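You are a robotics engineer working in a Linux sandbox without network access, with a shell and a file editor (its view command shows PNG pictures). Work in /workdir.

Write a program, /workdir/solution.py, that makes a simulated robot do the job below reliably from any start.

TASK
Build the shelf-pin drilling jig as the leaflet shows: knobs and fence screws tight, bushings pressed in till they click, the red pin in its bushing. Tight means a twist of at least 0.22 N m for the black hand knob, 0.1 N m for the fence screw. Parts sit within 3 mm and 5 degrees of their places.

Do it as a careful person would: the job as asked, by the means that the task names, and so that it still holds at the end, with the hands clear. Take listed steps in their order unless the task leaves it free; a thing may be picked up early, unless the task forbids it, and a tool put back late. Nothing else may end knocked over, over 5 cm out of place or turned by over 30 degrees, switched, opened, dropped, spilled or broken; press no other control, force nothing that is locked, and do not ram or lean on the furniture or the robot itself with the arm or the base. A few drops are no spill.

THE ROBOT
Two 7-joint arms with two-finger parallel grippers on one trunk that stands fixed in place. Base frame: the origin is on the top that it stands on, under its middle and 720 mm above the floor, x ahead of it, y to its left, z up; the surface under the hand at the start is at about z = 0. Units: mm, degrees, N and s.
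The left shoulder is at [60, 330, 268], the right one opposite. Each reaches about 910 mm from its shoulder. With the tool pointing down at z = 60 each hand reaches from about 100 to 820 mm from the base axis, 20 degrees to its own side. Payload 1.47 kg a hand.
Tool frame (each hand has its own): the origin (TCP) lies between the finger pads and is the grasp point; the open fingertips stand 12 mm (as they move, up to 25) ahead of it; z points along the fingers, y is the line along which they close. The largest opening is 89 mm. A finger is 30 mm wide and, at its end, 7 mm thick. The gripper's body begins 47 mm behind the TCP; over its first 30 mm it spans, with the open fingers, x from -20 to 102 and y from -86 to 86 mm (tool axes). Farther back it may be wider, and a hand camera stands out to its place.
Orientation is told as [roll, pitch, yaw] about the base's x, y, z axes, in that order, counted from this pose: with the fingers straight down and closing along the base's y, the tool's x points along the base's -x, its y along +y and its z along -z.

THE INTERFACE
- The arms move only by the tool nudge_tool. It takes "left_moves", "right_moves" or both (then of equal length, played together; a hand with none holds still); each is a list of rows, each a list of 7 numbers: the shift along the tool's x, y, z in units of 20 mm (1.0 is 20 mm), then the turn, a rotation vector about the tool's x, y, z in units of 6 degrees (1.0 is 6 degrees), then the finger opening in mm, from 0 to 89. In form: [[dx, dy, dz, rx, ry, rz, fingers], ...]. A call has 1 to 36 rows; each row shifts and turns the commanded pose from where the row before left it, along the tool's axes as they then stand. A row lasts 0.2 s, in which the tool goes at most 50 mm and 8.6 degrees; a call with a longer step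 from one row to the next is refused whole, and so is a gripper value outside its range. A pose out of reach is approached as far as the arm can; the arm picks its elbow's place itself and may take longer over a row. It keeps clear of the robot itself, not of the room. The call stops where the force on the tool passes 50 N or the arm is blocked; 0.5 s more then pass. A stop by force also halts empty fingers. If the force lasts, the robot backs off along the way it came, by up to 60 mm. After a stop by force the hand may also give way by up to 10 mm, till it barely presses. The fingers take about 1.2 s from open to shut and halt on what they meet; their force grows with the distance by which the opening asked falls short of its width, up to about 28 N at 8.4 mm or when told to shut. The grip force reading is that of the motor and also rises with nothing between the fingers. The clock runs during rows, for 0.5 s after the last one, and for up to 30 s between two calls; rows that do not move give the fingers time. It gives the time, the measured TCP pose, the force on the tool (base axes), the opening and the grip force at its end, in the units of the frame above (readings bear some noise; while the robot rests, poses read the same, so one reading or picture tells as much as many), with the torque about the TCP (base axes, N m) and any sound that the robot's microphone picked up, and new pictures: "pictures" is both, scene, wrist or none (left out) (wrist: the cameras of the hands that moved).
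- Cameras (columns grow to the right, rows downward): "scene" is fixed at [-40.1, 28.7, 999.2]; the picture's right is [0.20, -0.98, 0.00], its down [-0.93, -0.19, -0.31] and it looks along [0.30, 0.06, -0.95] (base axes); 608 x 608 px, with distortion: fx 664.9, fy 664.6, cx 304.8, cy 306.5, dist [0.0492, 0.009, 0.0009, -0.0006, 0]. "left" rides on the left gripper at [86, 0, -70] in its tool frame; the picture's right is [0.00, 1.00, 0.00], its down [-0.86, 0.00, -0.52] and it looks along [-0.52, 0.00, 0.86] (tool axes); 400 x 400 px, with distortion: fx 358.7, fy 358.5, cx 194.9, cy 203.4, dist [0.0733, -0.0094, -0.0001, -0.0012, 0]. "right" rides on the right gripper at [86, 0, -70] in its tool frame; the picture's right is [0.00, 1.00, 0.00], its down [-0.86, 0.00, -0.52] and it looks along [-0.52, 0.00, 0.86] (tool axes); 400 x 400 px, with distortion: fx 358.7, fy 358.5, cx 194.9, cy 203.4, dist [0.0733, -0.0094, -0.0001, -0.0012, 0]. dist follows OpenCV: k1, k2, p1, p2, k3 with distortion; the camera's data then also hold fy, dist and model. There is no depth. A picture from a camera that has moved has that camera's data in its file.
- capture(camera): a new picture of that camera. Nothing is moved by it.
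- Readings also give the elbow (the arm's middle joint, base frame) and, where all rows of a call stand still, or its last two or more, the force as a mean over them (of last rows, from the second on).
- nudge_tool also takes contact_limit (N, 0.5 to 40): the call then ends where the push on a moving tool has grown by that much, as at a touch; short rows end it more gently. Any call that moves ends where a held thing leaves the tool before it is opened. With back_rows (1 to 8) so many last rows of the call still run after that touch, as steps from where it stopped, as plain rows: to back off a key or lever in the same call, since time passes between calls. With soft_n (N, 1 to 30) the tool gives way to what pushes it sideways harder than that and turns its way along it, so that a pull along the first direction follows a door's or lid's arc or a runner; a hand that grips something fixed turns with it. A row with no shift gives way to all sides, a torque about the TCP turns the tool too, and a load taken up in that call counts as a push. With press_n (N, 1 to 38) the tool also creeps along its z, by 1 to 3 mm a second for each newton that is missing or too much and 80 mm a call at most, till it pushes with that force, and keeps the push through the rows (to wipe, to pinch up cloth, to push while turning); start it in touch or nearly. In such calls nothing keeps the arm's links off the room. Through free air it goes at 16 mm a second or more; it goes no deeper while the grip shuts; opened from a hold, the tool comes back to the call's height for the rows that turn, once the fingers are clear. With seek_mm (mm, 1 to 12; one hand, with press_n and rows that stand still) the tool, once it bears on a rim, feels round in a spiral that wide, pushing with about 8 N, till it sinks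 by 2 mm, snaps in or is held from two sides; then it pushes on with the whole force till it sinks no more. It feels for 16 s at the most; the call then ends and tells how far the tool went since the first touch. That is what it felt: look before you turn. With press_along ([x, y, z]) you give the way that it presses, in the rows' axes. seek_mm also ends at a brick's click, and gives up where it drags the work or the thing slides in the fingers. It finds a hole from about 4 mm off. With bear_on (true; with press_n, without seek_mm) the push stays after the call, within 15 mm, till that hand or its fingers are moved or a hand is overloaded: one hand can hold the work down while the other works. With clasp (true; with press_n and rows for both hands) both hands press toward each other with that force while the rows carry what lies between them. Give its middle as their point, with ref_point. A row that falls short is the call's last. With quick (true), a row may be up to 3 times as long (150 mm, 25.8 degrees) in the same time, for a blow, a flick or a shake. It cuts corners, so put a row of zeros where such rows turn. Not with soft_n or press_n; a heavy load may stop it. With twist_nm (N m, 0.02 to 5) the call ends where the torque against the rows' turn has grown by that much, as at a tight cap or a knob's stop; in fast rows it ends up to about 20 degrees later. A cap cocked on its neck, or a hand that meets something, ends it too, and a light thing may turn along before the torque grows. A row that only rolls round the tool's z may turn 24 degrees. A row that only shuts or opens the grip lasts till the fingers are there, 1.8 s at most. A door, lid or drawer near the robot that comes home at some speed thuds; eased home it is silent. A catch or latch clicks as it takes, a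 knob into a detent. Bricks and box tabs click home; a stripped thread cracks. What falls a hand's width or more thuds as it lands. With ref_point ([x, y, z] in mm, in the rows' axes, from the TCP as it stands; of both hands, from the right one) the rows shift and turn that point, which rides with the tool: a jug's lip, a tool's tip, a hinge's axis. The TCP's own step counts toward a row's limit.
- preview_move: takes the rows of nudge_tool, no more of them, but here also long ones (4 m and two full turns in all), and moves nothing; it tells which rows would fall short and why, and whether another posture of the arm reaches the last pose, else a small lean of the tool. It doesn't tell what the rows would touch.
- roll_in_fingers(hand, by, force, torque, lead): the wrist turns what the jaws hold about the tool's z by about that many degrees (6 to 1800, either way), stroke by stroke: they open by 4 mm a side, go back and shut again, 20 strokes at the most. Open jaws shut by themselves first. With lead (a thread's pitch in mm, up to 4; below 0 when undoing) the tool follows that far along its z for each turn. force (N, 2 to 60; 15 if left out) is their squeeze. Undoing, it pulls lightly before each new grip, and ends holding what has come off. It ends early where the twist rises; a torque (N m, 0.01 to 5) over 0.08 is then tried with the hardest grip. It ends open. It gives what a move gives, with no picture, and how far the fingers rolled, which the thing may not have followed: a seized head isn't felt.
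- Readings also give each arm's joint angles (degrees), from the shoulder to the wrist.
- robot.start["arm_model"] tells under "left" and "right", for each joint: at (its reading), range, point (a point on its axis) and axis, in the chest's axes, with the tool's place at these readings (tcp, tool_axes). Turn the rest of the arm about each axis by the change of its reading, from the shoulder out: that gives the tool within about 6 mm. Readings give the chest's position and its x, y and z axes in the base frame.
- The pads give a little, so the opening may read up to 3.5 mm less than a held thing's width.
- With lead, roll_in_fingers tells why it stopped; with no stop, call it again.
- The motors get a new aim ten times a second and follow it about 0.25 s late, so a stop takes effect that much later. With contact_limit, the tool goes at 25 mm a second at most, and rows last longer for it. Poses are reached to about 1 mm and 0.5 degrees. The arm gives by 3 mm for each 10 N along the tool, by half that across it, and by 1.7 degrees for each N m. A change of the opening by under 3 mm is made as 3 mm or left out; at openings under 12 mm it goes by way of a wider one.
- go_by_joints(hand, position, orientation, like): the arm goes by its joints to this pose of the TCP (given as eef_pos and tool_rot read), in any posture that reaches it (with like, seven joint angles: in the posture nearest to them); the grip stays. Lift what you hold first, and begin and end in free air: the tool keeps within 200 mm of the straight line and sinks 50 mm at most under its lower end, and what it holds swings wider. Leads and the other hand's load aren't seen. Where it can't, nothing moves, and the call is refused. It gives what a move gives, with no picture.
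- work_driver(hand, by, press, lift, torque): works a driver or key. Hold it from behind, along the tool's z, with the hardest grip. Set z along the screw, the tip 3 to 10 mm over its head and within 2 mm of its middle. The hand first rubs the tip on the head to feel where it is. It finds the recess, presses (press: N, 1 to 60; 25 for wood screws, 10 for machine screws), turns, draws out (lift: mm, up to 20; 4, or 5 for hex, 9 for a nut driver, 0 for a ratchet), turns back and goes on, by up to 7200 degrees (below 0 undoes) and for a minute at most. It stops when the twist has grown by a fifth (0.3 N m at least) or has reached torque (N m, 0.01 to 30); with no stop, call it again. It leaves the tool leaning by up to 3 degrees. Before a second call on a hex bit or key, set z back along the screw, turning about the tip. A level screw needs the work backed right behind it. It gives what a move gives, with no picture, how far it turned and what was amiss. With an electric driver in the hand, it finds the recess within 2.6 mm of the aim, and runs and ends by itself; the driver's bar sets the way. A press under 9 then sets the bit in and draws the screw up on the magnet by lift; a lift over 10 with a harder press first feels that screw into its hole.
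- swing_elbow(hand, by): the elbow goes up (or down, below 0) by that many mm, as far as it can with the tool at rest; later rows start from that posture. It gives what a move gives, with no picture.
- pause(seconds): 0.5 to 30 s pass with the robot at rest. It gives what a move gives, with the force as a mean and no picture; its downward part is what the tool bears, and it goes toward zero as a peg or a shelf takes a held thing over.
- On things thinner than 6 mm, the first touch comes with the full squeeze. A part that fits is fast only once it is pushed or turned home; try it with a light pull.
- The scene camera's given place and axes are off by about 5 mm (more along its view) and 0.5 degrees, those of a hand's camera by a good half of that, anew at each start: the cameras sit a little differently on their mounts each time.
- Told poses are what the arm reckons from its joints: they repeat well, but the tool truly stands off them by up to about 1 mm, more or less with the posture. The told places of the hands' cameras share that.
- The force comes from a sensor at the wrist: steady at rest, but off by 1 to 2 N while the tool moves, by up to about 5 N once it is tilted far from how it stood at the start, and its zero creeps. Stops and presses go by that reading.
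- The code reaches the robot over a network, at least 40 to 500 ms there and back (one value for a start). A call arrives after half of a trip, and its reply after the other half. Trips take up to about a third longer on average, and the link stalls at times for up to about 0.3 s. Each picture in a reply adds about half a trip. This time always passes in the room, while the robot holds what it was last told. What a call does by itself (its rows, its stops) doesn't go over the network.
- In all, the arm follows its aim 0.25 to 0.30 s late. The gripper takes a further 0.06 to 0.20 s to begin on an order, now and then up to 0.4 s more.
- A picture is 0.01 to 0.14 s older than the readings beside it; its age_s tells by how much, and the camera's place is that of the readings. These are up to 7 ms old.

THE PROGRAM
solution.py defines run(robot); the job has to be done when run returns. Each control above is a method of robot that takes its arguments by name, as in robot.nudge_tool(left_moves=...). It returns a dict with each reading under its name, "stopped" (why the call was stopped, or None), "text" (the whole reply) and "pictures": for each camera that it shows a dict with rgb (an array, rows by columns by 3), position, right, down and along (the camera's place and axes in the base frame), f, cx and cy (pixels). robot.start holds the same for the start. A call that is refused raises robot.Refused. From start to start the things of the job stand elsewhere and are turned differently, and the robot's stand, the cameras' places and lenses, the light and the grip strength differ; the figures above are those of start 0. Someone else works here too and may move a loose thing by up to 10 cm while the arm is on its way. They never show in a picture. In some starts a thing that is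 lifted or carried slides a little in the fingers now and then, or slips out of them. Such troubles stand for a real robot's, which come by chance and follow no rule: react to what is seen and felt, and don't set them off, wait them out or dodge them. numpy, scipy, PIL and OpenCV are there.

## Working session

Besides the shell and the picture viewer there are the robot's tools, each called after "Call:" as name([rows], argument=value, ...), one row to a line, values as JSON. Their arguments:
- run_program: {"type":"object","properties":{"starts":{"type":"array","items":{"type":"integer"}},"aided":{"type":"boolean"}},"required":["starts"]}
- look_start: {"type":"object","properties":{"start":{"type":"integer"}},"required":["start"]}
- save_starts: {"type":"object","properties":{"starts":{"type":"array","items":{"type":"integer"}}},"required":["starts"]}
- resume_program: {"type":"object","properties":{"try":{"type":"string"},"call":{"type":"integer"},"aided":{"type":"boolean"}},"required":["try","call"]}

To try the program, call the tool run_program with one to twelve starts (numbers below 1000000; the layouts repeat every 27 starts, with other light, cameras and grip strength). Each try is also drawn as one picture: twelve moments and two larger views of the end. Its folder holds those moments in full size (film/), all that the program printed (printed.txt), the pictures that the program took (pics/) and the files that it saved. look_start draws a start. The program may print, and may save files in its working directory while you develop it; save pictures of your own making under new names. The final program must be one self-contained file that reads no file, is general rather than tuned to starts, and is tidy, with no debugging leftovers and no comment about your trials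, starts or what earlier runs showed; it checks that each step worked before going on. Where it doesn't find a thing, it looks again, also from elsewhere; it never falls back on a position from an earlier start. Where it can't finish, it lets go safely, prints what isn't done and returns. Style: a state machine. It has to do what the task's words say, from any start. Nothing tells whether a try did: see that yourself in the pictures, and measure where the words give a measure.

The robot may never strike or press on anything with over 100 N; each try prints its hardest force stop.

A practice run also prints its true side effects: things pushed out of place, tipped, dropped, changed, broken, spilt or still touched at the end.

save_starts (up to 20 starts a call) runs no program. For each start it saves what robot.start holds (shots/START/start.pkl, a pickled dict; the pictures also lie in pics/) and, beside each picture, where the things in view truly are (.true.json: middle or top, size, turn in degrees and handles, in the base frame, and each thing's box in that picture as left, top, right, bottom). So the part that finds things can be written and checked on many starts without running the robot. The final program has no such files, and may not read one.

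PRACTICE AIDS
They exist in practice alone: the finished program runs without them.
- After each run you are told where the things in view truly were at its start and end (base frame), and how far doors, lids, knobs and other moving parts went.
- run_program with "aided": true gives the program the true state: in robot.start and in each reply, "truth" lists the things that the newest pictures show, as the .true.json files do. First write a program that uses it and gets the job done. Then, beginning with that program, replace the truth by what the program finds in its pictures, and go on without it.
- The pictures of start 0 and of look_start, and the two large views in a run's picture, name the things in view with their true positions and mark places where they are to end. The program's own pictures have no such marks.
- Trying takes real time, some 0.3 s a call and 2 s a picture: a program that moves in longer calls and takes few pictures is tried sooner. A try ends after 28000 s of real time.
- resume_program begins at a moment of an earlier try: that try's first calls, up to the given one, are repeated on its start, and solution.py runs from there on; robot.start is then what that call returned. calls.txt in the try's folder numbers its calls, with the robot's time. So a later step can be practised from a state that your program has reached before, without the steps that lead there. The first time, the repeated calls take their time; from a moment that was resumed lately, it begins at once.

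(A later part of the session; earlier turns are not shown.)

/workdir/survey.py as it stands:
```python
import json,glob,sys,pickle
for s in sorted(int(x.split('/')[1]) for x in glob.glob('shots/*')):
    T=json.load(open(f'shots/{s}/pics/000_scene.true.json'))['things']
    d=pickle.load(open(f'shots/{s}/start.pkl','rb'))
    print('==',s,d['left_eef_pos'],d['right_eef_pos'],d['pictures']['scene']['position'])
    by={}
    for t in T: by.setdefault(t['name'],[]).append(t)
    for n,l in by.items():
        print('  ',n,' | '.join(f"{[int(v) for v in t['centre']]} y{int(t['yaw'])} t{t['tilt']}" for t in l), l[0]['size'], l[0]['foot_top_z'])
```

Call:
save_starts(starts=[20,21,22,23,24,25,26,27,28,29,30,31])

```text
shots/20: start.pkl, pics/000_scene.true.json, pics/000_right.true.json, pics/000_left.true.json
shots/21: start.pkl, pics/000_scene.true.json, pics/000_right.true.json, pics/000_left.true.json
shots/22: start.pkl, pics/000_scene.true.json, pics/000_right.true.json, pics/000_left.true.json
shots/23: start.pkl, pics/000_scene.true.json, pics/000_right.true.json, pics/000_left.true.json
shots/24: start.pkl, pics/000_scene.true.json, pics/000_right.true.json, pics/000_left.true.json
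shots/25: start.pkl, pics/000_scene.true.json, pics/000_right.true.json, pics/000_left.true.json
shots/26: start.pkl, pics/000_scene.true.json, pics/000_right.true.json, pics/000_left.true.json
shots/27: start.pkl, pics/000_scene.true.json, pics/000_right.true.json, pics/000_left.true.json
shots/28: start.pkl, pics/000_scene.true.json, pics/000_right.true.json, pics/000_left.true.json
shots/29: start.pkl, pics/000_scene.true.json, pics/000_right.true.json, pics/000_left.true.json
shots/30: start.pkl, pics/000_scene.true.json, pics/000_right.true.json, pics/000_left.true.json
shots/31: start.pkl, pics/000_scene.true.json, pics/000_right.true.json, pics/000_left.true.json
```

```bash
cd /workdir; python3 survey.py | sed -n '/== 20/,$p' | grep -v "drill bush\|index pin\|fence screw"; cat > mont.py <<'E'
import sys,cv2,numpy as np
def mont(files,out,cols=3,scale=1.0,labels=True):
    ims=[]
    for f in files:
        im=cv2.imread(f)
        if scale!=1: im=cv2.resize(im,None,fx=scale,fy=scale,interpolation=cv2.INTER_CUBIC if scale>1 else cv2.INTER_AREA)
        if labels: cv2.putText(im,f[-34:],(3,12),cv2.FONT_HERSHEY_SIMPLEX,0.4,(0,255,255),1)
        ims.append(im)
    h=max(i.shape[0] for i in ims); w=max(i.shape[1] for i in ims)
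    rows=(len(ims)+cols-1)//cols
    M=np.zeros((rows*h,cols*w,3),np.uint8)
    for k,i in enumerate(ims):
        M[k//cols*h:k//cols*h+i.shape[0],k%cols*w:k%cols*w+i.shape[1]]=i
    cv2.imwrite(out,M)
if __name__=='__main__':
    mont(sys.argv[4:],sys.argv[1],int(sys.argv[2]),float(sys.argv[3]))
E
python3 mont.py m1.png 3 1 shots/{2,3,4,6,8,18}/pics/000_scene.png
```

```text
== 20 [330.9, 500.6, 358.7] [499.8, 11.9, 266.5] [  53.6   53.6 1031.3]
   jig base [270, 60, 37] y-90 t0 [292.0, 110.0, 74.0] [0.0, 74.0]
   guide bar [383, 57, 9] y-91 t0 [286.0, 36.0, 18.0] [0.0, 18.0]
   jig fence [445, 91, 10] y-95 t0 [200.0, 20.0, 20.0] [0.0, 20.0]
   jig spacer [375, 298, 10] y-95 t0 | [349, 402, 10] y-64 t0 [28.0, 28.0, 20.0] [0.0, 20.0]
   fender washer [254, -165, 29] y-90 t0 | [272, -206, 19] y-87 t0 [24.0, 24.0, 2.0] [28.0, 30.0]
   black hand knob [400, 245, 11] y-91 t0 [35.0, 34.0, 22.0] [0.0, 23.0]
== 21 [380.5, 515.8, 338.8] [390.1, 36.3, 318.0] [  13.6  -14.1 1022.1]
   jig base [270, 60, 37] y-90 t0 [292.0, 110.0, 74.0] [0.0, 74.0]
   guide bar [372, 86, 9] y-93 t0 [286.0, 36.0, 18.0] [0.0, 18.0]
   jig fence [443, 52, 10] y-89 t0 [200.0, 20.0, 20.0] [0.0, 20.0]
   jig spacer [348, 279, 10] y-82 t0 | [369, 364, 10] y-104 t0 [28.0, 28.0, 20.0] [0.0, 20.0]
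   fender washer [254, -182, 24] y-98 t27 | [254, -225, 29] y-90 t0 [24.0, 24.0, 2.0] [17.0, 32.0]
   black hand knob [411, 275, 11] y-69 t0 [35.0, 34.0, 22.0] [0.0, 23.0]
== 22 [446.2, 476.4, 345.7] [385.8, 67.7, 337.8] [ 11.6 927.  441.4]
   jig base [270, 60, 37] y-90 t0 [292.0, 110.0, 74.0] [0.0, 74.0]
   guide bar [379, 58, 9] y-89 t0 [286.0, 36.0, 18.0] [0.0, 18.0]
   jig fence [435, 94, 10] y-94 t0 [200.0, 20.0, 20.0] [0.0, 20.0]
   jig spacer [358, 252, 10] y-90 t0 | [360, 338, 10] y-103 t0 [28.0, 28.0, 20.0] [0.0, 20.0]
   fender washer [254, -225, 29] y-90 t0 [24.0, 24.0, 2.0] [28.0, 30.0]
   black hand knob [419, 254, 11] y-78 t0 | [481, 372, 11] y-62 t0 [35.0, 34.0, 22.0] [0.0, 23.0]
== 23 [430.6, 464.9, 267.0] [461.9, 30.6, 334.6] [  36.2  194.  1015.7]
   jig base [270, 60, 37] y-90 t0 [292.0, 110.0, 74.0] [0.0, 74.0]
   guide bar [385, 69, 9] y-89 t0 [286.0, 36.0, 18.0] [0.0, 18.0]
   jig fence [440, 55, 10] y-91 t0 [200.0, 20.0, 20.0] [0.0, 20.0]
   jig spacer [363, 253, 10] y-117 t0 | [375, 353, 10] y-88 t0 [28.0, 28.0, 20.0] [0.0, 20.0]
   fender washer [248, -186, 19] y-96 t0 | [254, -225, 29] y-90 t0 [24.0, 24.0, 2.0] [18.0, 20.0]
   black hand knob [421, 271, 11] y-85 t0 [35.0, 34.0, 22.0] [0.0, 23.0]
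== 24 [396.6, 490.1, 266.4] [456.2, 77.5, 259.4] [  44.   -30.1 1010.6]
   jig base [270, 60, 37] y-90 t0 [292.0, 110.0, 74.0] [0.0, 74.0]
   guide bar [385, 39, 9] y-93 t0 [286.0, 36.0, 18.0] [0.0, 18.0]
   jig fence [443, 67, 10] y-93 t0 [200.0, 20.0, 20.0] [0.0, 20.0]
   jig spacer [425, 224, 10] y-103 t0 | [370, 237, 10] y-62 t0 [28.0, 28.0, 20.0] [0.0, 20.0]
   fender washer [260, -143, 19] y-86 t0 | [269, -222, 24] y-90 t29 [24.0, 24.0, 2.0] [18.0, 20.0]
   black hand knob [366, 306, 11] y-75 t0 [35.0, 34.0, 22.0] [0.0, 23.0]
== 25 [383.7, 513.3, 334.9] [389.5, 38.0, 296.7] [-149.8   78.1 1349.7]
   jig base [270, 60, 37] y-90 t0 [292.0, 110.0, 74.0] [0.0, 74.0]
   guide bar [375, 93, 9] y-91 t0 [286.0, 36.0, 18.0] [0.0, 18.0]
   jig fence [429, 37, 10] y-87 t0 [200.0, 20.0, 20.0] [0.0, 20.0]
   jig spacer [452, 198, 10] y-78 t0 | [381, 284, 10] y-104 t0 [28.0, 28.0, 20.0] [0.0, 20.0]
   fender washer [265, -181, 19] y-83 t0 | [254, -225, 29] y-90 t0 [24.0, 24.0, 2.0] [18.0, 20.0]
   black hand knob [438, 282, 11] y-91 t0 [35.0, 34.0, 22.0] [0.0, 23.0]
== 26 [360.2, 532.2, 359.1] [462.9, 0.4, 316.2] [-177.4  -92.5 1330.2]
   jig base [270, 60, 37] y-90 t0 [292.0, 110.0, 74.0] [0.0, 74.0]
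   guide bar [380, 47, 9] y-92 t0 [286.0, 36.0, 18.0] [0.0, 18.0]
   jig fence [429, 83, 10] y-89 t0 [200.0, 20.0, 20.0] [0.0, 20.0]
   jig spacer [388, 284, 10] y-80 t0 | [350, 384, 10] y-98 t0 [28.0, 28.0, 20.0] [0.0, 20.0]
   fender washer [271, -185, 19] y-93 t0 | [254, -225, 29] y-90 t0 [24.0, 24.0, 2.0] [18.0, 20.0]
   black hand knob [373, 231, 11] y-90 t0 [35.0, 34.0, 22.0] [0.0, 23.0]
== 27 [425.6, 464.8, 354.5] [462.1, 20.7, 289.5] [ 52.  748.2 758.7]
   jig base [270, 60, 37] y-90 t0 [292.0, 110.0, 74.0] [0.0, 74.0]
   guide bar [373, 77, 9] y-91 t0 [286.0, 36.0, 18.0] [0.0, 18.0]
   jig fence [446, 43, 10] y-82 t0 [200.0, 20.0, 20.0] [0.0, 20.0]
   jig spacer [382, 282, 10] y-81 t0 | [350, 346, 10] y-115 t0 [28.0, 28.0, 20.0] [0.0, 20.0]
   fender washer [254, -165, 29] y-90 t0 | [254, -225, 29] y-77 t0 [24.0, 24.0, 2.0] [28.0, 30.0]
   black hand knob [444, 220, 11] y-88 t0 [35.0, 34.0, 22.0] [0.0, 23.0]
== 28 [396.2, 503.1, 327.5] [462.6, 8.2, 306.5] [  10.   -55.7 1012.8]
   jig base [270, 60, 37] y-90 t0 [292.0, 110.0, 74.0] [0.0, 74.0]
   guide bar [371, 44, 9] y-94 t0 [286.0, 36.0, 18.0] [0.0, 18.0]
   jig fence [439, 34, 10] y-94 t0 [200.0, 20.0, 20.0] [0.0, 20.0]
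   jig spacer [364, 243, 10] y-59 t0 | [380, 333, 10] y-109 t0 [28.0, 28.0, 20.0] [0.0, 20.0]
   fender washer [247, -185, 19] y-96 t0 | [254, -225, 29] y-90 t0 [24.0, 24.0, 2.0] [18.0, 20.0]
   black hand knob [460, 236, 11] y-73 t0 [35.0, 34.0, 22.0] [0.0, 23.0]
== 29 [428.2, 462.5, 269.9] [535.1, 4.7, 267.1] [ 108.7   89.7 1020. ]
   jig base [270, 60, 37] y-90 t0 [292.0, 110.0, 74.0] [0.0, 74.0]
   guide bar [371, 55, 9] y-89 t0 [286.0, 36.0, 18.0] [0.0, 18.0]
   jig fence [445, 31, 10] y-96 t0 [200.0, 20.0, 20.0] [0.0, 20.0]
   jig spacer [373, 258, 10] y-86 t0 | [503, 317, 10] y-93 t0 [28.0, 28.0, 20.0] [0.0, 20.0]
   fender washer [257, -184, 19] y-92 t0 | [254, -225, 29] y-90 t0 [24.0, 24.0, 2.0] [18.0, 20.0]
   black hand knob [451, 220, 11] y-89 t0 [35.0, 34.0, 22.0] [0.0, 23.0]
== 30 [359.2, 491.7, 358.7] [388.8, 46.7, 344.4] [-50.3 -34.7 994.9]
   jig base [270, 60, 37] y-90 t0 [292.0, 110.0, 74.0] [0.0, 74.0]
   guide bar [374, 69, 9] y-91 t0 [286.0, 36.0, 18.0] [0.0, 18.0]
   jig fence [440, 74, 10] y-89 t0 [200.0, 20.0, 20.0] [0.0, 20.0]
   jig spacer [424, 213, 10] y-83 t0 | [354, 388, 10] y-85 t0 [28.0, 28.0, 20.0] [0.0, 20.0]
   fender washer [269, -166, 25] y-85 t31 | [269, -220, 24] y-87 t29 [24.0, 24.0, 2.0] [16.0, 33.0]
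   black hand knob [405, 279, 11] y-81 t0 [35.0, 34.0, 22.0] [0.0, 23.0]
== 31 [356.2, 459.1, 358.8] [462.3, 18.9, 254.6] [ -18.6  -62.  1038.3]
   jig base [220, 10, 37] y-90 t0 [292.0, 110.0, 74.0] [0.0, 74.0]
   guide bar [332, -21, 9] y-95 t0 [286.0, 36.0, 18.0] [0.0, 18.0]
   jig fence [397, 8, 10] y-86 t0 [200.0, 20.0, 20.0] [0.0, 20.0]
   jig spacer [308, 206, 10] y-101 t0 | [309, 282, 10] y-89 t0 [28.0, 28.0, 20.0] [0.0, 20.0]
   fender washer [204, -215, 29] y-90 t0 | [204, -274, 29] y-89 t0 [24.0, 24.0, 2.0] [28.0, 30.0]
   black hand knob [406, 203, 11] y-104 t0 [35.0, 34.0, 22.0] [0.0, 23.0]
```

View /workdir/m1.png

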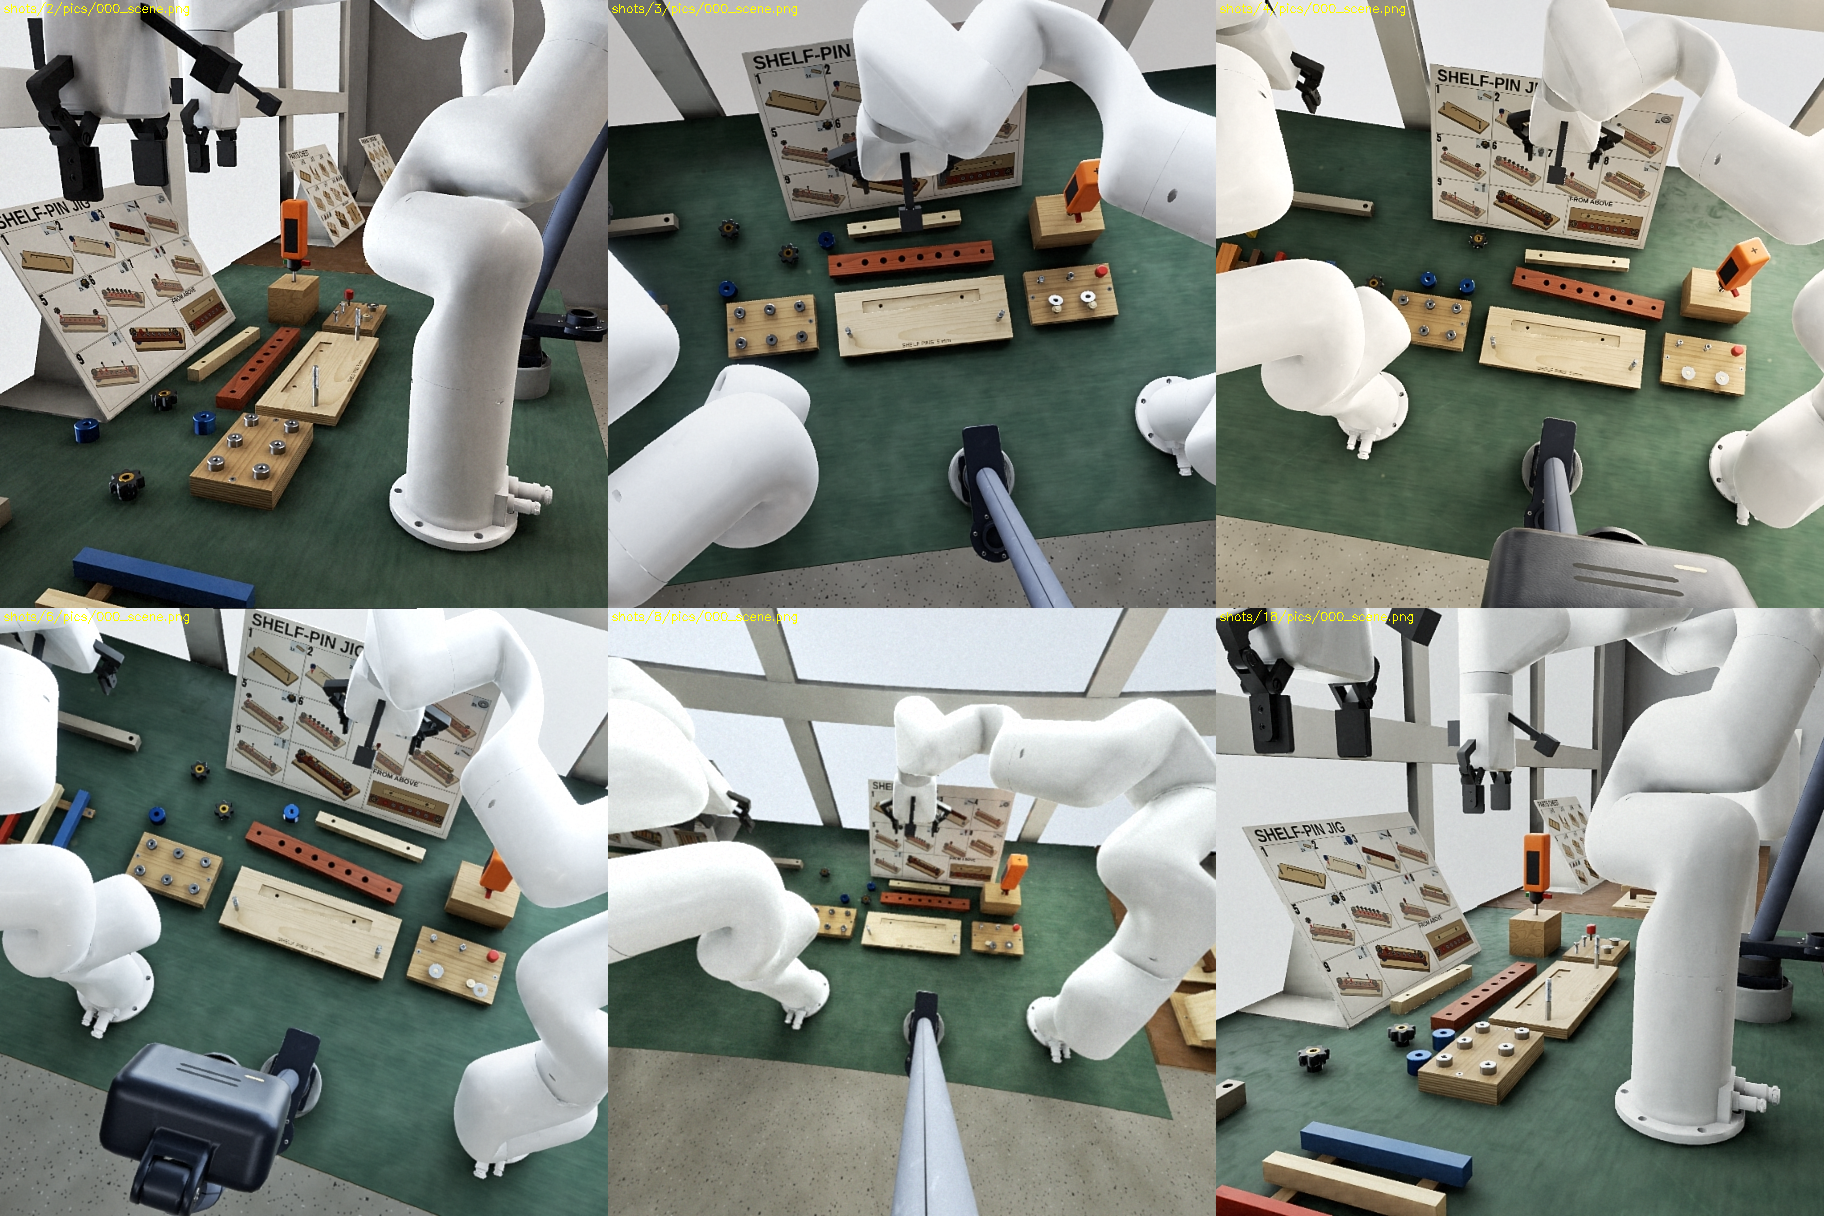

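```bash
cd /workdir; cat > lib0.py <<'E'
import numpy as np, cv2, pickle, time
from scipy.spatial.transform import Rotation as Rot
R0=np.diag([-1.,1.,-1.])
def rot_of(rpy): return Rot.from_euler('xyz',rpy,degrees=True).as_matrix()@R0
def rpy_of(R): return Rot.from_matrix(R@R0.T).as_euler('xyz',degrees=True)
class Bot:
    def __init__(s,robot):
        s.r=robot; s.last=robot.start; s.open={h:robot.start[h+'_gripper_width'] for h in('left','right')}; s.n=0
    def pose(s,h): return np.array(s.last[h+'_eef_pos'],float),rot_of(s.last[h+'_tool_rot'])
    def rows(s,p0,R0_,p1,R1,g,step=40,turn=8):
        d=np.array(p1,float)-p0; rv=Rot.from_matrix(R0_.T@R1).as_rotvec()
        n=int(max(1,np.ceil(np.linalg.norm(d)/step),np.ceil(np.degrees(np.linalg.norm(rv))/turn)))
        out=[];R=R0_
        for i in range(n):
            out.append([*(R.T@d/n/20),*(np.degrees(rv)/n/6),g]); R=R@Rot.from_rotvec(rv/n).as_matrix()
        return [[float(x) for x in r] for r in out]
    def call(s,h,rows,**kw):
        s.last=s.r.nudge_tool(**{h+'_moves':rows},**kw); return s.last
    def move(s,h,p,rpy=None,g=None,step=40,turn=8,hold=0,**kw):
        p0,Ra=s.pose(h)
        R1=Ra if rpy is None else (rot_of(rpy) if np.ndim(rpy)==1 else rpy)
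        if g is not None: s.open[h]=g
        rows=s.rows(p0,Ra,p,R1,s.open[h],step,turn)+[[0,0,0,0,0,0,s.open[h]]]*hold
        while rows:
            r=s.call(h,rows[:36],**kw); rows=rows[36:]
            if r['stopped']: break
        s.show(h,p)
        return r
    def show(s,h,tag=''):
        r=s.last
        print(h,np.round(tag,1) if not isinstance(tag,str) else tag,'->',r[h+'_eef_pos'],r[h+'_tool_rot'],'F',r[h+'_contact_force'],'T',r[h+'_wrist_torque'],'w',r[h+'_gripper_width'],r[h+'_finger_force'],'t',r['time_s'],r['stopped'], r.get('sound',''))
    def grip(s,h,g):
        s.open[h]=g; r=s.call(h,[[0,0,0,0,0,0,g]]); s.show(h,'grip'); return r
    def snap(s,cam,name=None):
        r=s.r.capture(camera=cam); p=r['pictures'][cam]
        s.n+=1
        if name:
            pickle.dump({'pic':p,'read':{k:v for k,v in r.items() if k!='pictures'}},open(f'{name}.pkl','wb'))
        return p
E
cat > solution.py <<'E'
exec(open('/workdir/lib0.py').read())
def run(robot):
    b=Bot(robot)
    import os; print(os.getcwd())
    r=b.move('right',[380,-50,330],[0,0,0])
    print(r['text']); print(r.keys())
    r=robot.capture(camera='right'); print(r['text']); print(r.keys())
    b.snap('scene')
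    b.move('right',[430,0,250],[0,-28,0]); b.snap('right')
    for z,x in ((215,520),(150,480),(85,445)):
        for y in (-100,10,120) if z!=150 else (120,10,-100):
            b.move('right',[x,y,z+30],[0,-25,0]); b.snap('right')
E

```

```text
(no output)
```

Call:
run_program(starts=[0])

```text
start 0: the program ran to its end; ended at 16 s after 23 calls; force stops 0; side effects: none; picture: runs/004_start0/film.png
truly, at the start (base frame, mm): jig base middle [270.0, 60.0, 37.0], turned -90.0 degrees; guide bar middle [373.0, 77.0, 9.0], turned -91.0 degrees; jig fence middle [446.0, 43.0, 10.0], turned -82.0 degrees; jig spacer middle [382.0, 282.0, 10.0], turned -81.0 degrees; fender washer middle [254.0, -165.0, 29.0], turned -90.0 degrees; jig spacer middle [350.0, 346.0, 10.0], turned -115.0 degrees; fender washer middle [254.0, -225.0, 29.0], turned -77.0 degrees; index pin middle [306.0, -245.0, 26.0], turned -90.0 degrees; drill bushing middle [254.0, 365.0, 21.0], turned -90.0 degrees; drill bushing middle [254.0, 315.0, 21.0], turned -90.0 degrees; drill bushing middle [254.0, 265.0, 21.0], turned -90.0 degrees; drill bushing middle [306.0, 365.0, 21.0], turned -90.0 degrees; drill bushing middle [306.0, 315.0, 21.0], turned -90.0 degrees; drill bushing middle [306.0, 265.0, 21.0], turned -90.0 degrees; black hand knob middle [444.0, 220.0, 11.0], turned -88.0 degrees; fence screw middle [306.0, -145.0, 21.0], turned -90.0 degrees
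truly, at the end (base frame, mm): jig base middle [270.0, 60.0, 37.0], turned -90.0 degrees; guide bar middle [373.0, 77.0, 9.0], turned -91.0 degrees; jig fence middle [446.0, 43.0, 10.0], turned -82.0 degrees; jig spacer middle [382.0, 282.0, 10.0], turned -81.0 degrees; fender washer middle [254.0, -165.0, 29.0], turned -90.0 degrees; jig spacer middle [350.0, 346.0, 10.0], turned -115.0 degrees; fender washer middle [254.0, -225.0, 29.0], turned -77.0 degrees; index pin middle [306.0, -245.0, 26.0], turned -90.0 degrees; drill bushing middle [254.0, 365.0, 21.0], turned -90.0 degrees; drill bushing middle [254.0, 315.0, 21.0], turned -90.0 degrees; drill bushing middle [254.0, 265.0, 21.0], turned -90.0 degrees; drill bushing middle [306.0, 365.0, 21.0], turned -90.0 degrees; drill bushing middle [306.0, 315.0, 21.0], turned -90.0 degrees; drill bushing middle [306.0, 265.0, 21.0], turned -90.0 degrees; black hand knob middle [444.0, 220.0, 11.0], turned -88.0 degrees; fence screw middle [306.0, -145.0, 21.0], turned -90.0 degrees
0.0, 0.0]
left_contact_force: [0.1, -0.1, 0.1]
left_wrist_torque: [0.01, 0.0, 0.0]
left_gripper_width: 88.8
left_finger_force: 0.1
left_joint angles: [-54.6, -33.5, 16.7, 124.2, 9.1, 88.3, 139.1]
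left_elbow: [3.0, 222.9, 540.0]
right_eef_pos: [379.9, -51.1, 330.2]
right_tool_rot: [0.2, -0.1, 0.1]
right_contact_force: [0.1, 0.0, 0.3]
right_wrist_torque: [0.0, 0.03, 0.0]
right_gripper_width: 88.8
right_finger_force: 0.0
right_joint angles: [40.5, -10.8, 0.5, 111.7, 0.2, 78.9, -139.1]
right_elbow: [56.9, -332.1, 566.0]
right joints allow a turn about the tool's z of: [320.0, -40.0]
chest position: [-0.1, -0.0, 268.1]
chest axes: [[1.0, -0.0001, 0.0], [0.0001, 1.0, 0.0], [0.0, 0.0, 1.0]]
dict_keys(['stopped', 'text', 'time_s', 'left_eef_pos', 'left_tool_rot', 'left_contact_force', 'left_wrist_torque', 'left_gripper_width', 'left_finger_force', 'left_joint angles', 'left_elbow', 'right_eef_pos', 'right_tool_rot', 'right_contact_force', 'right_wrist_torque', 'right_gripper_width', 'right_finger_force', 'right_joint angles', 'right_elbow', "right joints allow a turn about the tool's z of", 'chest position', 'chest axes', 'pictures'])
taken
dict_keys(['stopped', 'text', 'taken', 'pictures'])
right [430   0 250] -> [430.3, 1.1, 249.1] [-0.5, -27.8, 0.0] F [-0.2, -0.5, -0.5] T [0.08, -0.08, 0.07] w 88.8 0.1 t 3.1 None 
right [ 520 -100  245] -> [520.5, -100.3, 245.0] [0.0, -25.1, 0.1] F [-0.2, -0.9, -0.7] T [0.12, -0.06, 0.08] w 88.8 0.0 t 4.7 None 
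right [520  10 245] -> [518.8, 11.1, 245.4] [0.1, -24.9, -0.2] F [0.0, -0.6, -0.9] T [0.11, -0.02, 0.07] w 88.8 0.0 t 6.0 None 
right [520 120 245] -> [520.8, 119.0, 245.4] [0.2, -24.9, -0.3] F [-0.1, -0.9, -0.2] T [0.15, -0.04, 0.08] w 88.8 0.1 t 7.3 None 
right [480 120 180] -> [479.5, 119.7, 179.7] [-0.1, -25.2, 0.3] F [-0.2, -0.9, -0.4] T [0.14, -0.05, 0.08] w 88.8 0.1 t 8.6 None 
right [480  10 180] -> [480.0, 10.2, 180.0] [0.1, -25.3, 0.3] F [0.0, -0.8, -0.3] T [0.11, 0.01, 0.07] w 88.8 0.1 t 9.9 None 
right [ 480 -100  180] -> [479.9, -100.4, 180.2] [-0.1, -24.7, 0.0] F [0.1, -0.8, -0.5] T [0.12, 0.0, 0.08] w 88.8 0.0 t 11.2 None 
right [ 445 -100  115] -> [445.0, -94.5, 117.2] [-1.1, -25.0, 0.7] F [2.0, 9.3, 2.2] T [-0.73, 0.24, -0.09] w 88.3 0.1 t 12.2 None 
right [445  10 115] -> [445.8, 3.8, 115.1] [0.8, -24.9, -0.7] F [0.1, -0.8, -0.3] T [0.12, -0.01, 0.07] w 88.8 0.0 t 14.3 None 
right [445 120 115] -> [444.9, 120.4, 115.4] [0.2, -24.9, -0.3] F [-0.1, -1.2, -0.6] T [0.17, -0.05, 0.1] w 88.8 0.1 t 15.8 None
```

```bash
cd /workdir; ls runs/004_start0 runs/004_start0/*; cat runs/004_start0/calls.txt | head -30; head -20 runs/004_start0/printed.txt; cat > montr.py <<'E'
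import sys,cv2,numpy as np
from mont import *
out,cols,scale=sys.argv[1],int(sys.argv[2]),float(sys.argv[3])
fs=[]
for i,f in enumerate(sys.argv[4:]):
    im=cv2.imread(f)[::-1,::-1]; cv2.imwrite(f'/tmp/r{i}_{f.split("/")[-1]}',im); fs.append(f'/tmp/r{i}_{f.split("/")[-1]}')
mont(fs,out,cols,scale)
E

```

```text
runs/004_start0/calls.txt
runs/004_start0/film.png
runs/004_start0/printed.txt
runs/004_start0/solution.py

runs/004_start0:
calls.txt
film
film.png
pics
printed.txt
solution.py

runs/004_start0/film:
00_0s.png
01_0s.png
02_2s.png
03_2s.png
04_2s.png
05_7s.png
06_7s.png
07_14s.png
08_14s.png
09_14s.png
10_16s.png
11_16s.png

runs/004_start0/pics:
000_left.json
000_left.png
000_right.json
000_right.png
000_scene.json
000_scene.png
002_right.json
002_right.png
003_scene.json
003_scene.png
005_right.json
005_right.png
007_right.json
007_right.png
009_right.json
009_right.png
012_right.json
012_right.png
014_right.json
014_right.png
016_right.json
016_right.png
018_right.json
018_right.png
020_right.json
020_right.png
023_right.json
023_right.png
025_right.json
025_right.png
1 1.3 s nudge_tool
2 1.4 s capture
3 1.5 s capture
4 3.1 s nudge_tool
5 3.2 s capture
6 4.7 s nudge_tool
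7 4.7 s capture
8 6.0 s nudge_tool
9 6.1 s capture
10 7.3 s nudge_tool
11 7.4 s capture
12 8.6 s nudge_tool
13 8.6 s capture
14 9.9 s nudge_tool
15 9.9 s capture
16 11.2 s nudge_tool
17 11.2 s capture
18 12.2 s nudge_tool
19 12.3 s capture
20 14.3 s nudge_tool
21 14.4 s capture
22 15.8 s nudge_tool
23 15.8 s capture
/workdir/runs/004_start0
right [380 -50 330] -> [379.9, -51.1, 330.2] [0.2, -0.1, 0.1] F [0.1, 0.0, 0.3] T [0.0, 0.03, 0.0] w 88.8 0.0 t 1.3 None 
time_s: 1.3
left_eef_pos: [329.0, 489.3, 359.2]
left_tool_rot: [0.0, 0.0, 0.0]
left_contact_force: [0.1, -0.1, 0.1]
left_wrist_torque: [0.01, 0.0, 0.0]
left_gripper_width: 88.8
left_finger_force: 0.1
left_joint angles: [-54.6, -33.5, 16.7, 124.2, 9.1, 88.3, 139.1]
left_elbow: [3.0, 222.9, 540.0]
right_eef_pos: [379.9, -51.1, 330.2]
right_tool_rot: [0.2, -0.1, 0.1]
right_contact_force: [0.1, 0.0, 0.3]
right_wrist_torque: [0.0, 0.03, 0.0]
right_gripper_width: 88.8
right_finger_force: 0.0
right_joint angles: [40.5, -10.8, 0.5, 111.7, 0.2, 78.9, -139.1]
right_elbow: [56.9, -332.1, 566.0]
right joints allow a turn about the tool's z of: [320.0, -40.0]
```

View /workdir/runs/004_start0/film.png

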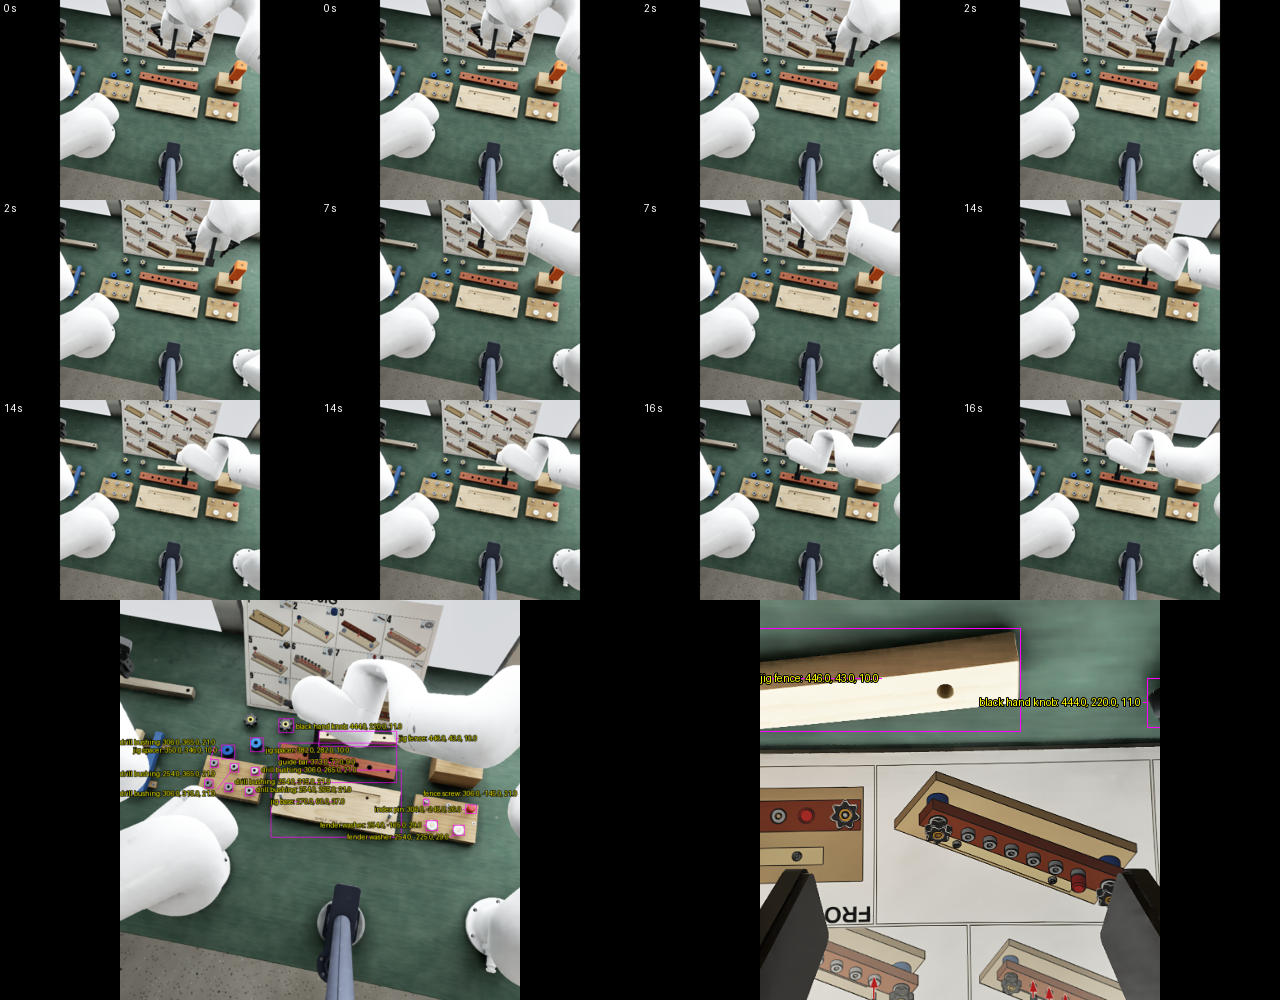

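```bash
cd /workdir; P=runs/004_start0/pics; python3 montr.py m1.png 3 1.5 $P/{012,009,007,014,016,018,025,023,020}_right.png
```

```text
(no output)
```

View /workdir/m1.png

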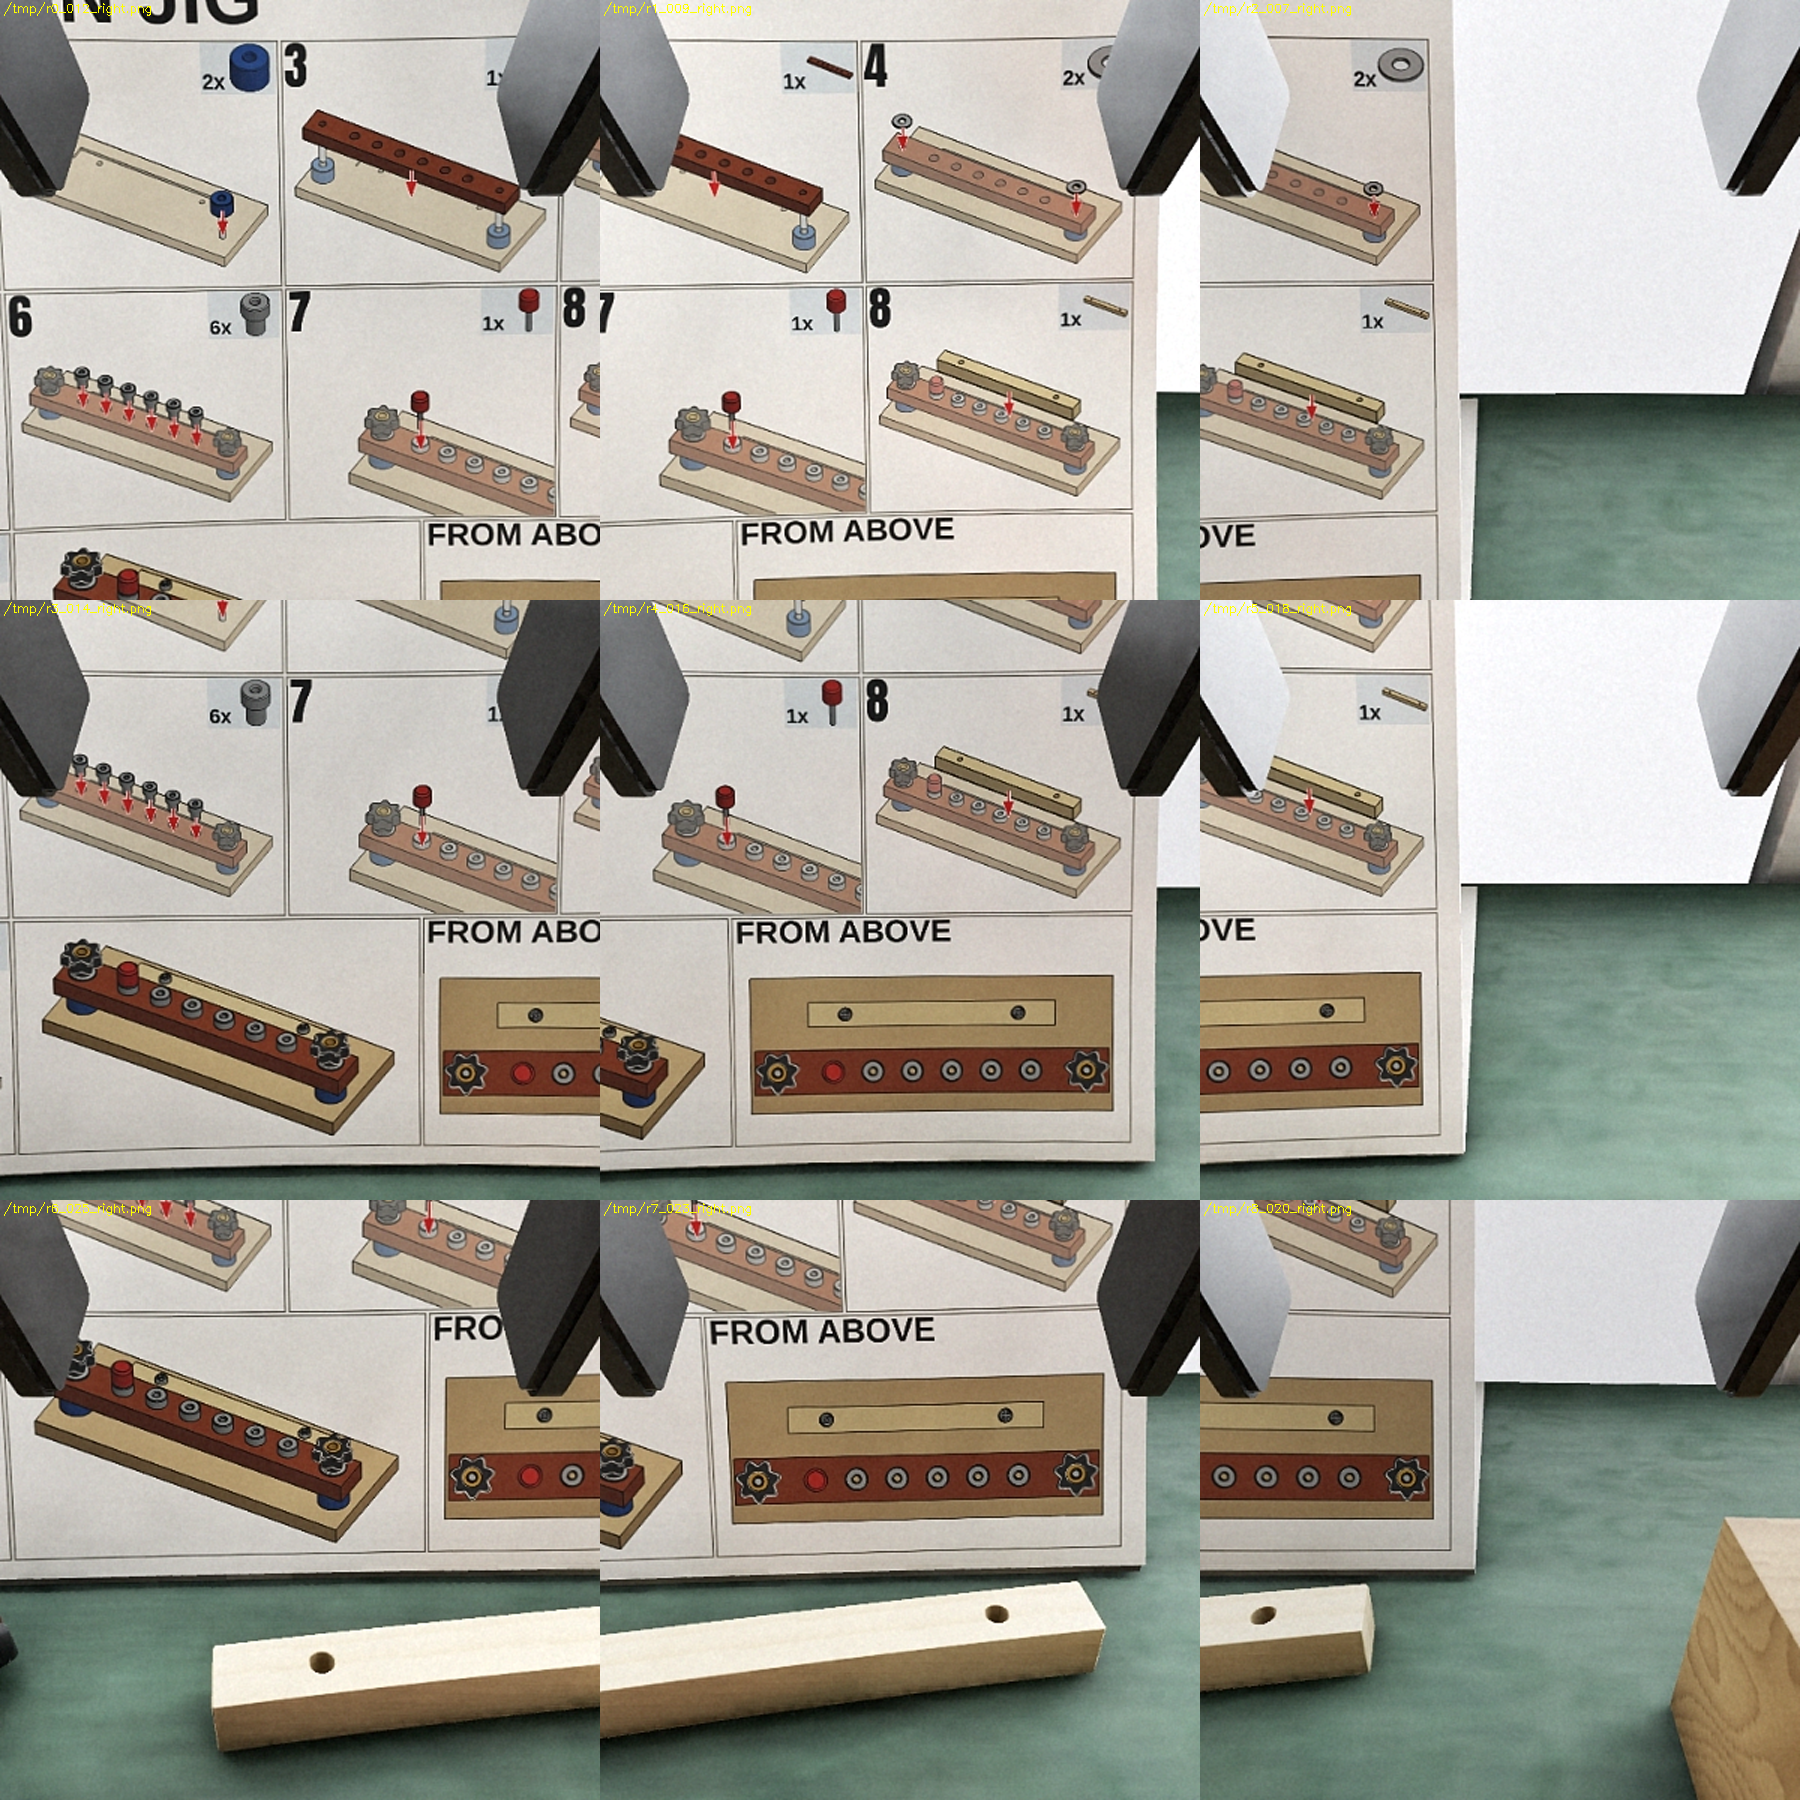

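```bash
cd /workdir; cat > camlib.py <<'E'
import numpy as np, cv2, json, pickle
def load(png):
    d=json.load(open(png[:-4]+'.json')); d={k:(np.array(v) if isinstance(v,list) else v) for k,v in d.items()}
    d['rgb']=cv2.imread(png)[:,:,::-1].copy(); return d
def project(p,X):
    X=np.asarray(X,float); v=X-p['position']
    z=v@p['along']; x=v@p['right']/z; y=v@p['down']/z
    k1,k2,p1,p2,k3=p.get('dist',[0]*5); r2=x*x+y*y; k=1+k1*r2+k2*r2*r2+k3*r2**3
    xd=x*k+2*p1*x*y+p2*(r2+2*x*x); yd=y*k+p1*(r2+2*y*y)+2*p2*x*y
    return np.stack([p['f']*xd+p['cx'],p.get('fy',p['f'])*yd+p['cy']],-1)
def ray(p,uv):
    K=np.array([[p['f'],0,p['cx']],[0,p.get('fy',p['f']),p['cy']],[0,0,1]])
    n=cv2.undistortPoints(np.array(uv,float).reshape(-1,1,2),K,np.array(p['dist'],float)).reshape(-1,2)
    return n[:,:1]*p['right']+n[:,1:]*p['down']+p['along']
def onz(p,uv,z):
    d=ray(p,uv); return p['position']+d*((z-p['position'][2])/d[:,2:])
def warp(p,o,u,v,w,h):
    o,u,v=map(np.array,(o,u,v))
    X=o+np.arange(w)[None,:,None]*u+np.arange(h)[:,None,None]*v
    m=project(p,X).astype(np.float32)
    return cv2.remap(p['rgb'],m[...,0],m[...,1],cv2.INTER_CUBIC)
def top(p,c,z,hx,hy,s=0.25):
    # up = +x, left = +y
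    return warp(p,[c[0]+hx,c[1]+hy,z],[0,-s,0],[-s,0,0],int(2*hy/s),int(2*hx/s))
E
python3 - <<'E'
from camlib import *
ims=[]
for s in range(27):
    p=load(f'shots/{s}/pics/000_right.png')
    im=p['rgb'][::-1,::-1,::-1][80:400].copy()
    cv2.putText(im,str(s),(3,15),0,0.6,(0,0,255),2)
    ims.append(im)
while len(ims)%5: ims.append(ims[0]*0)
cv2.imwrite('m1.png',np.vstack([np.hstack(ims[i:i+5]) for i in range(0,len(ims),5)]))
E
```

```text
(no output)
```

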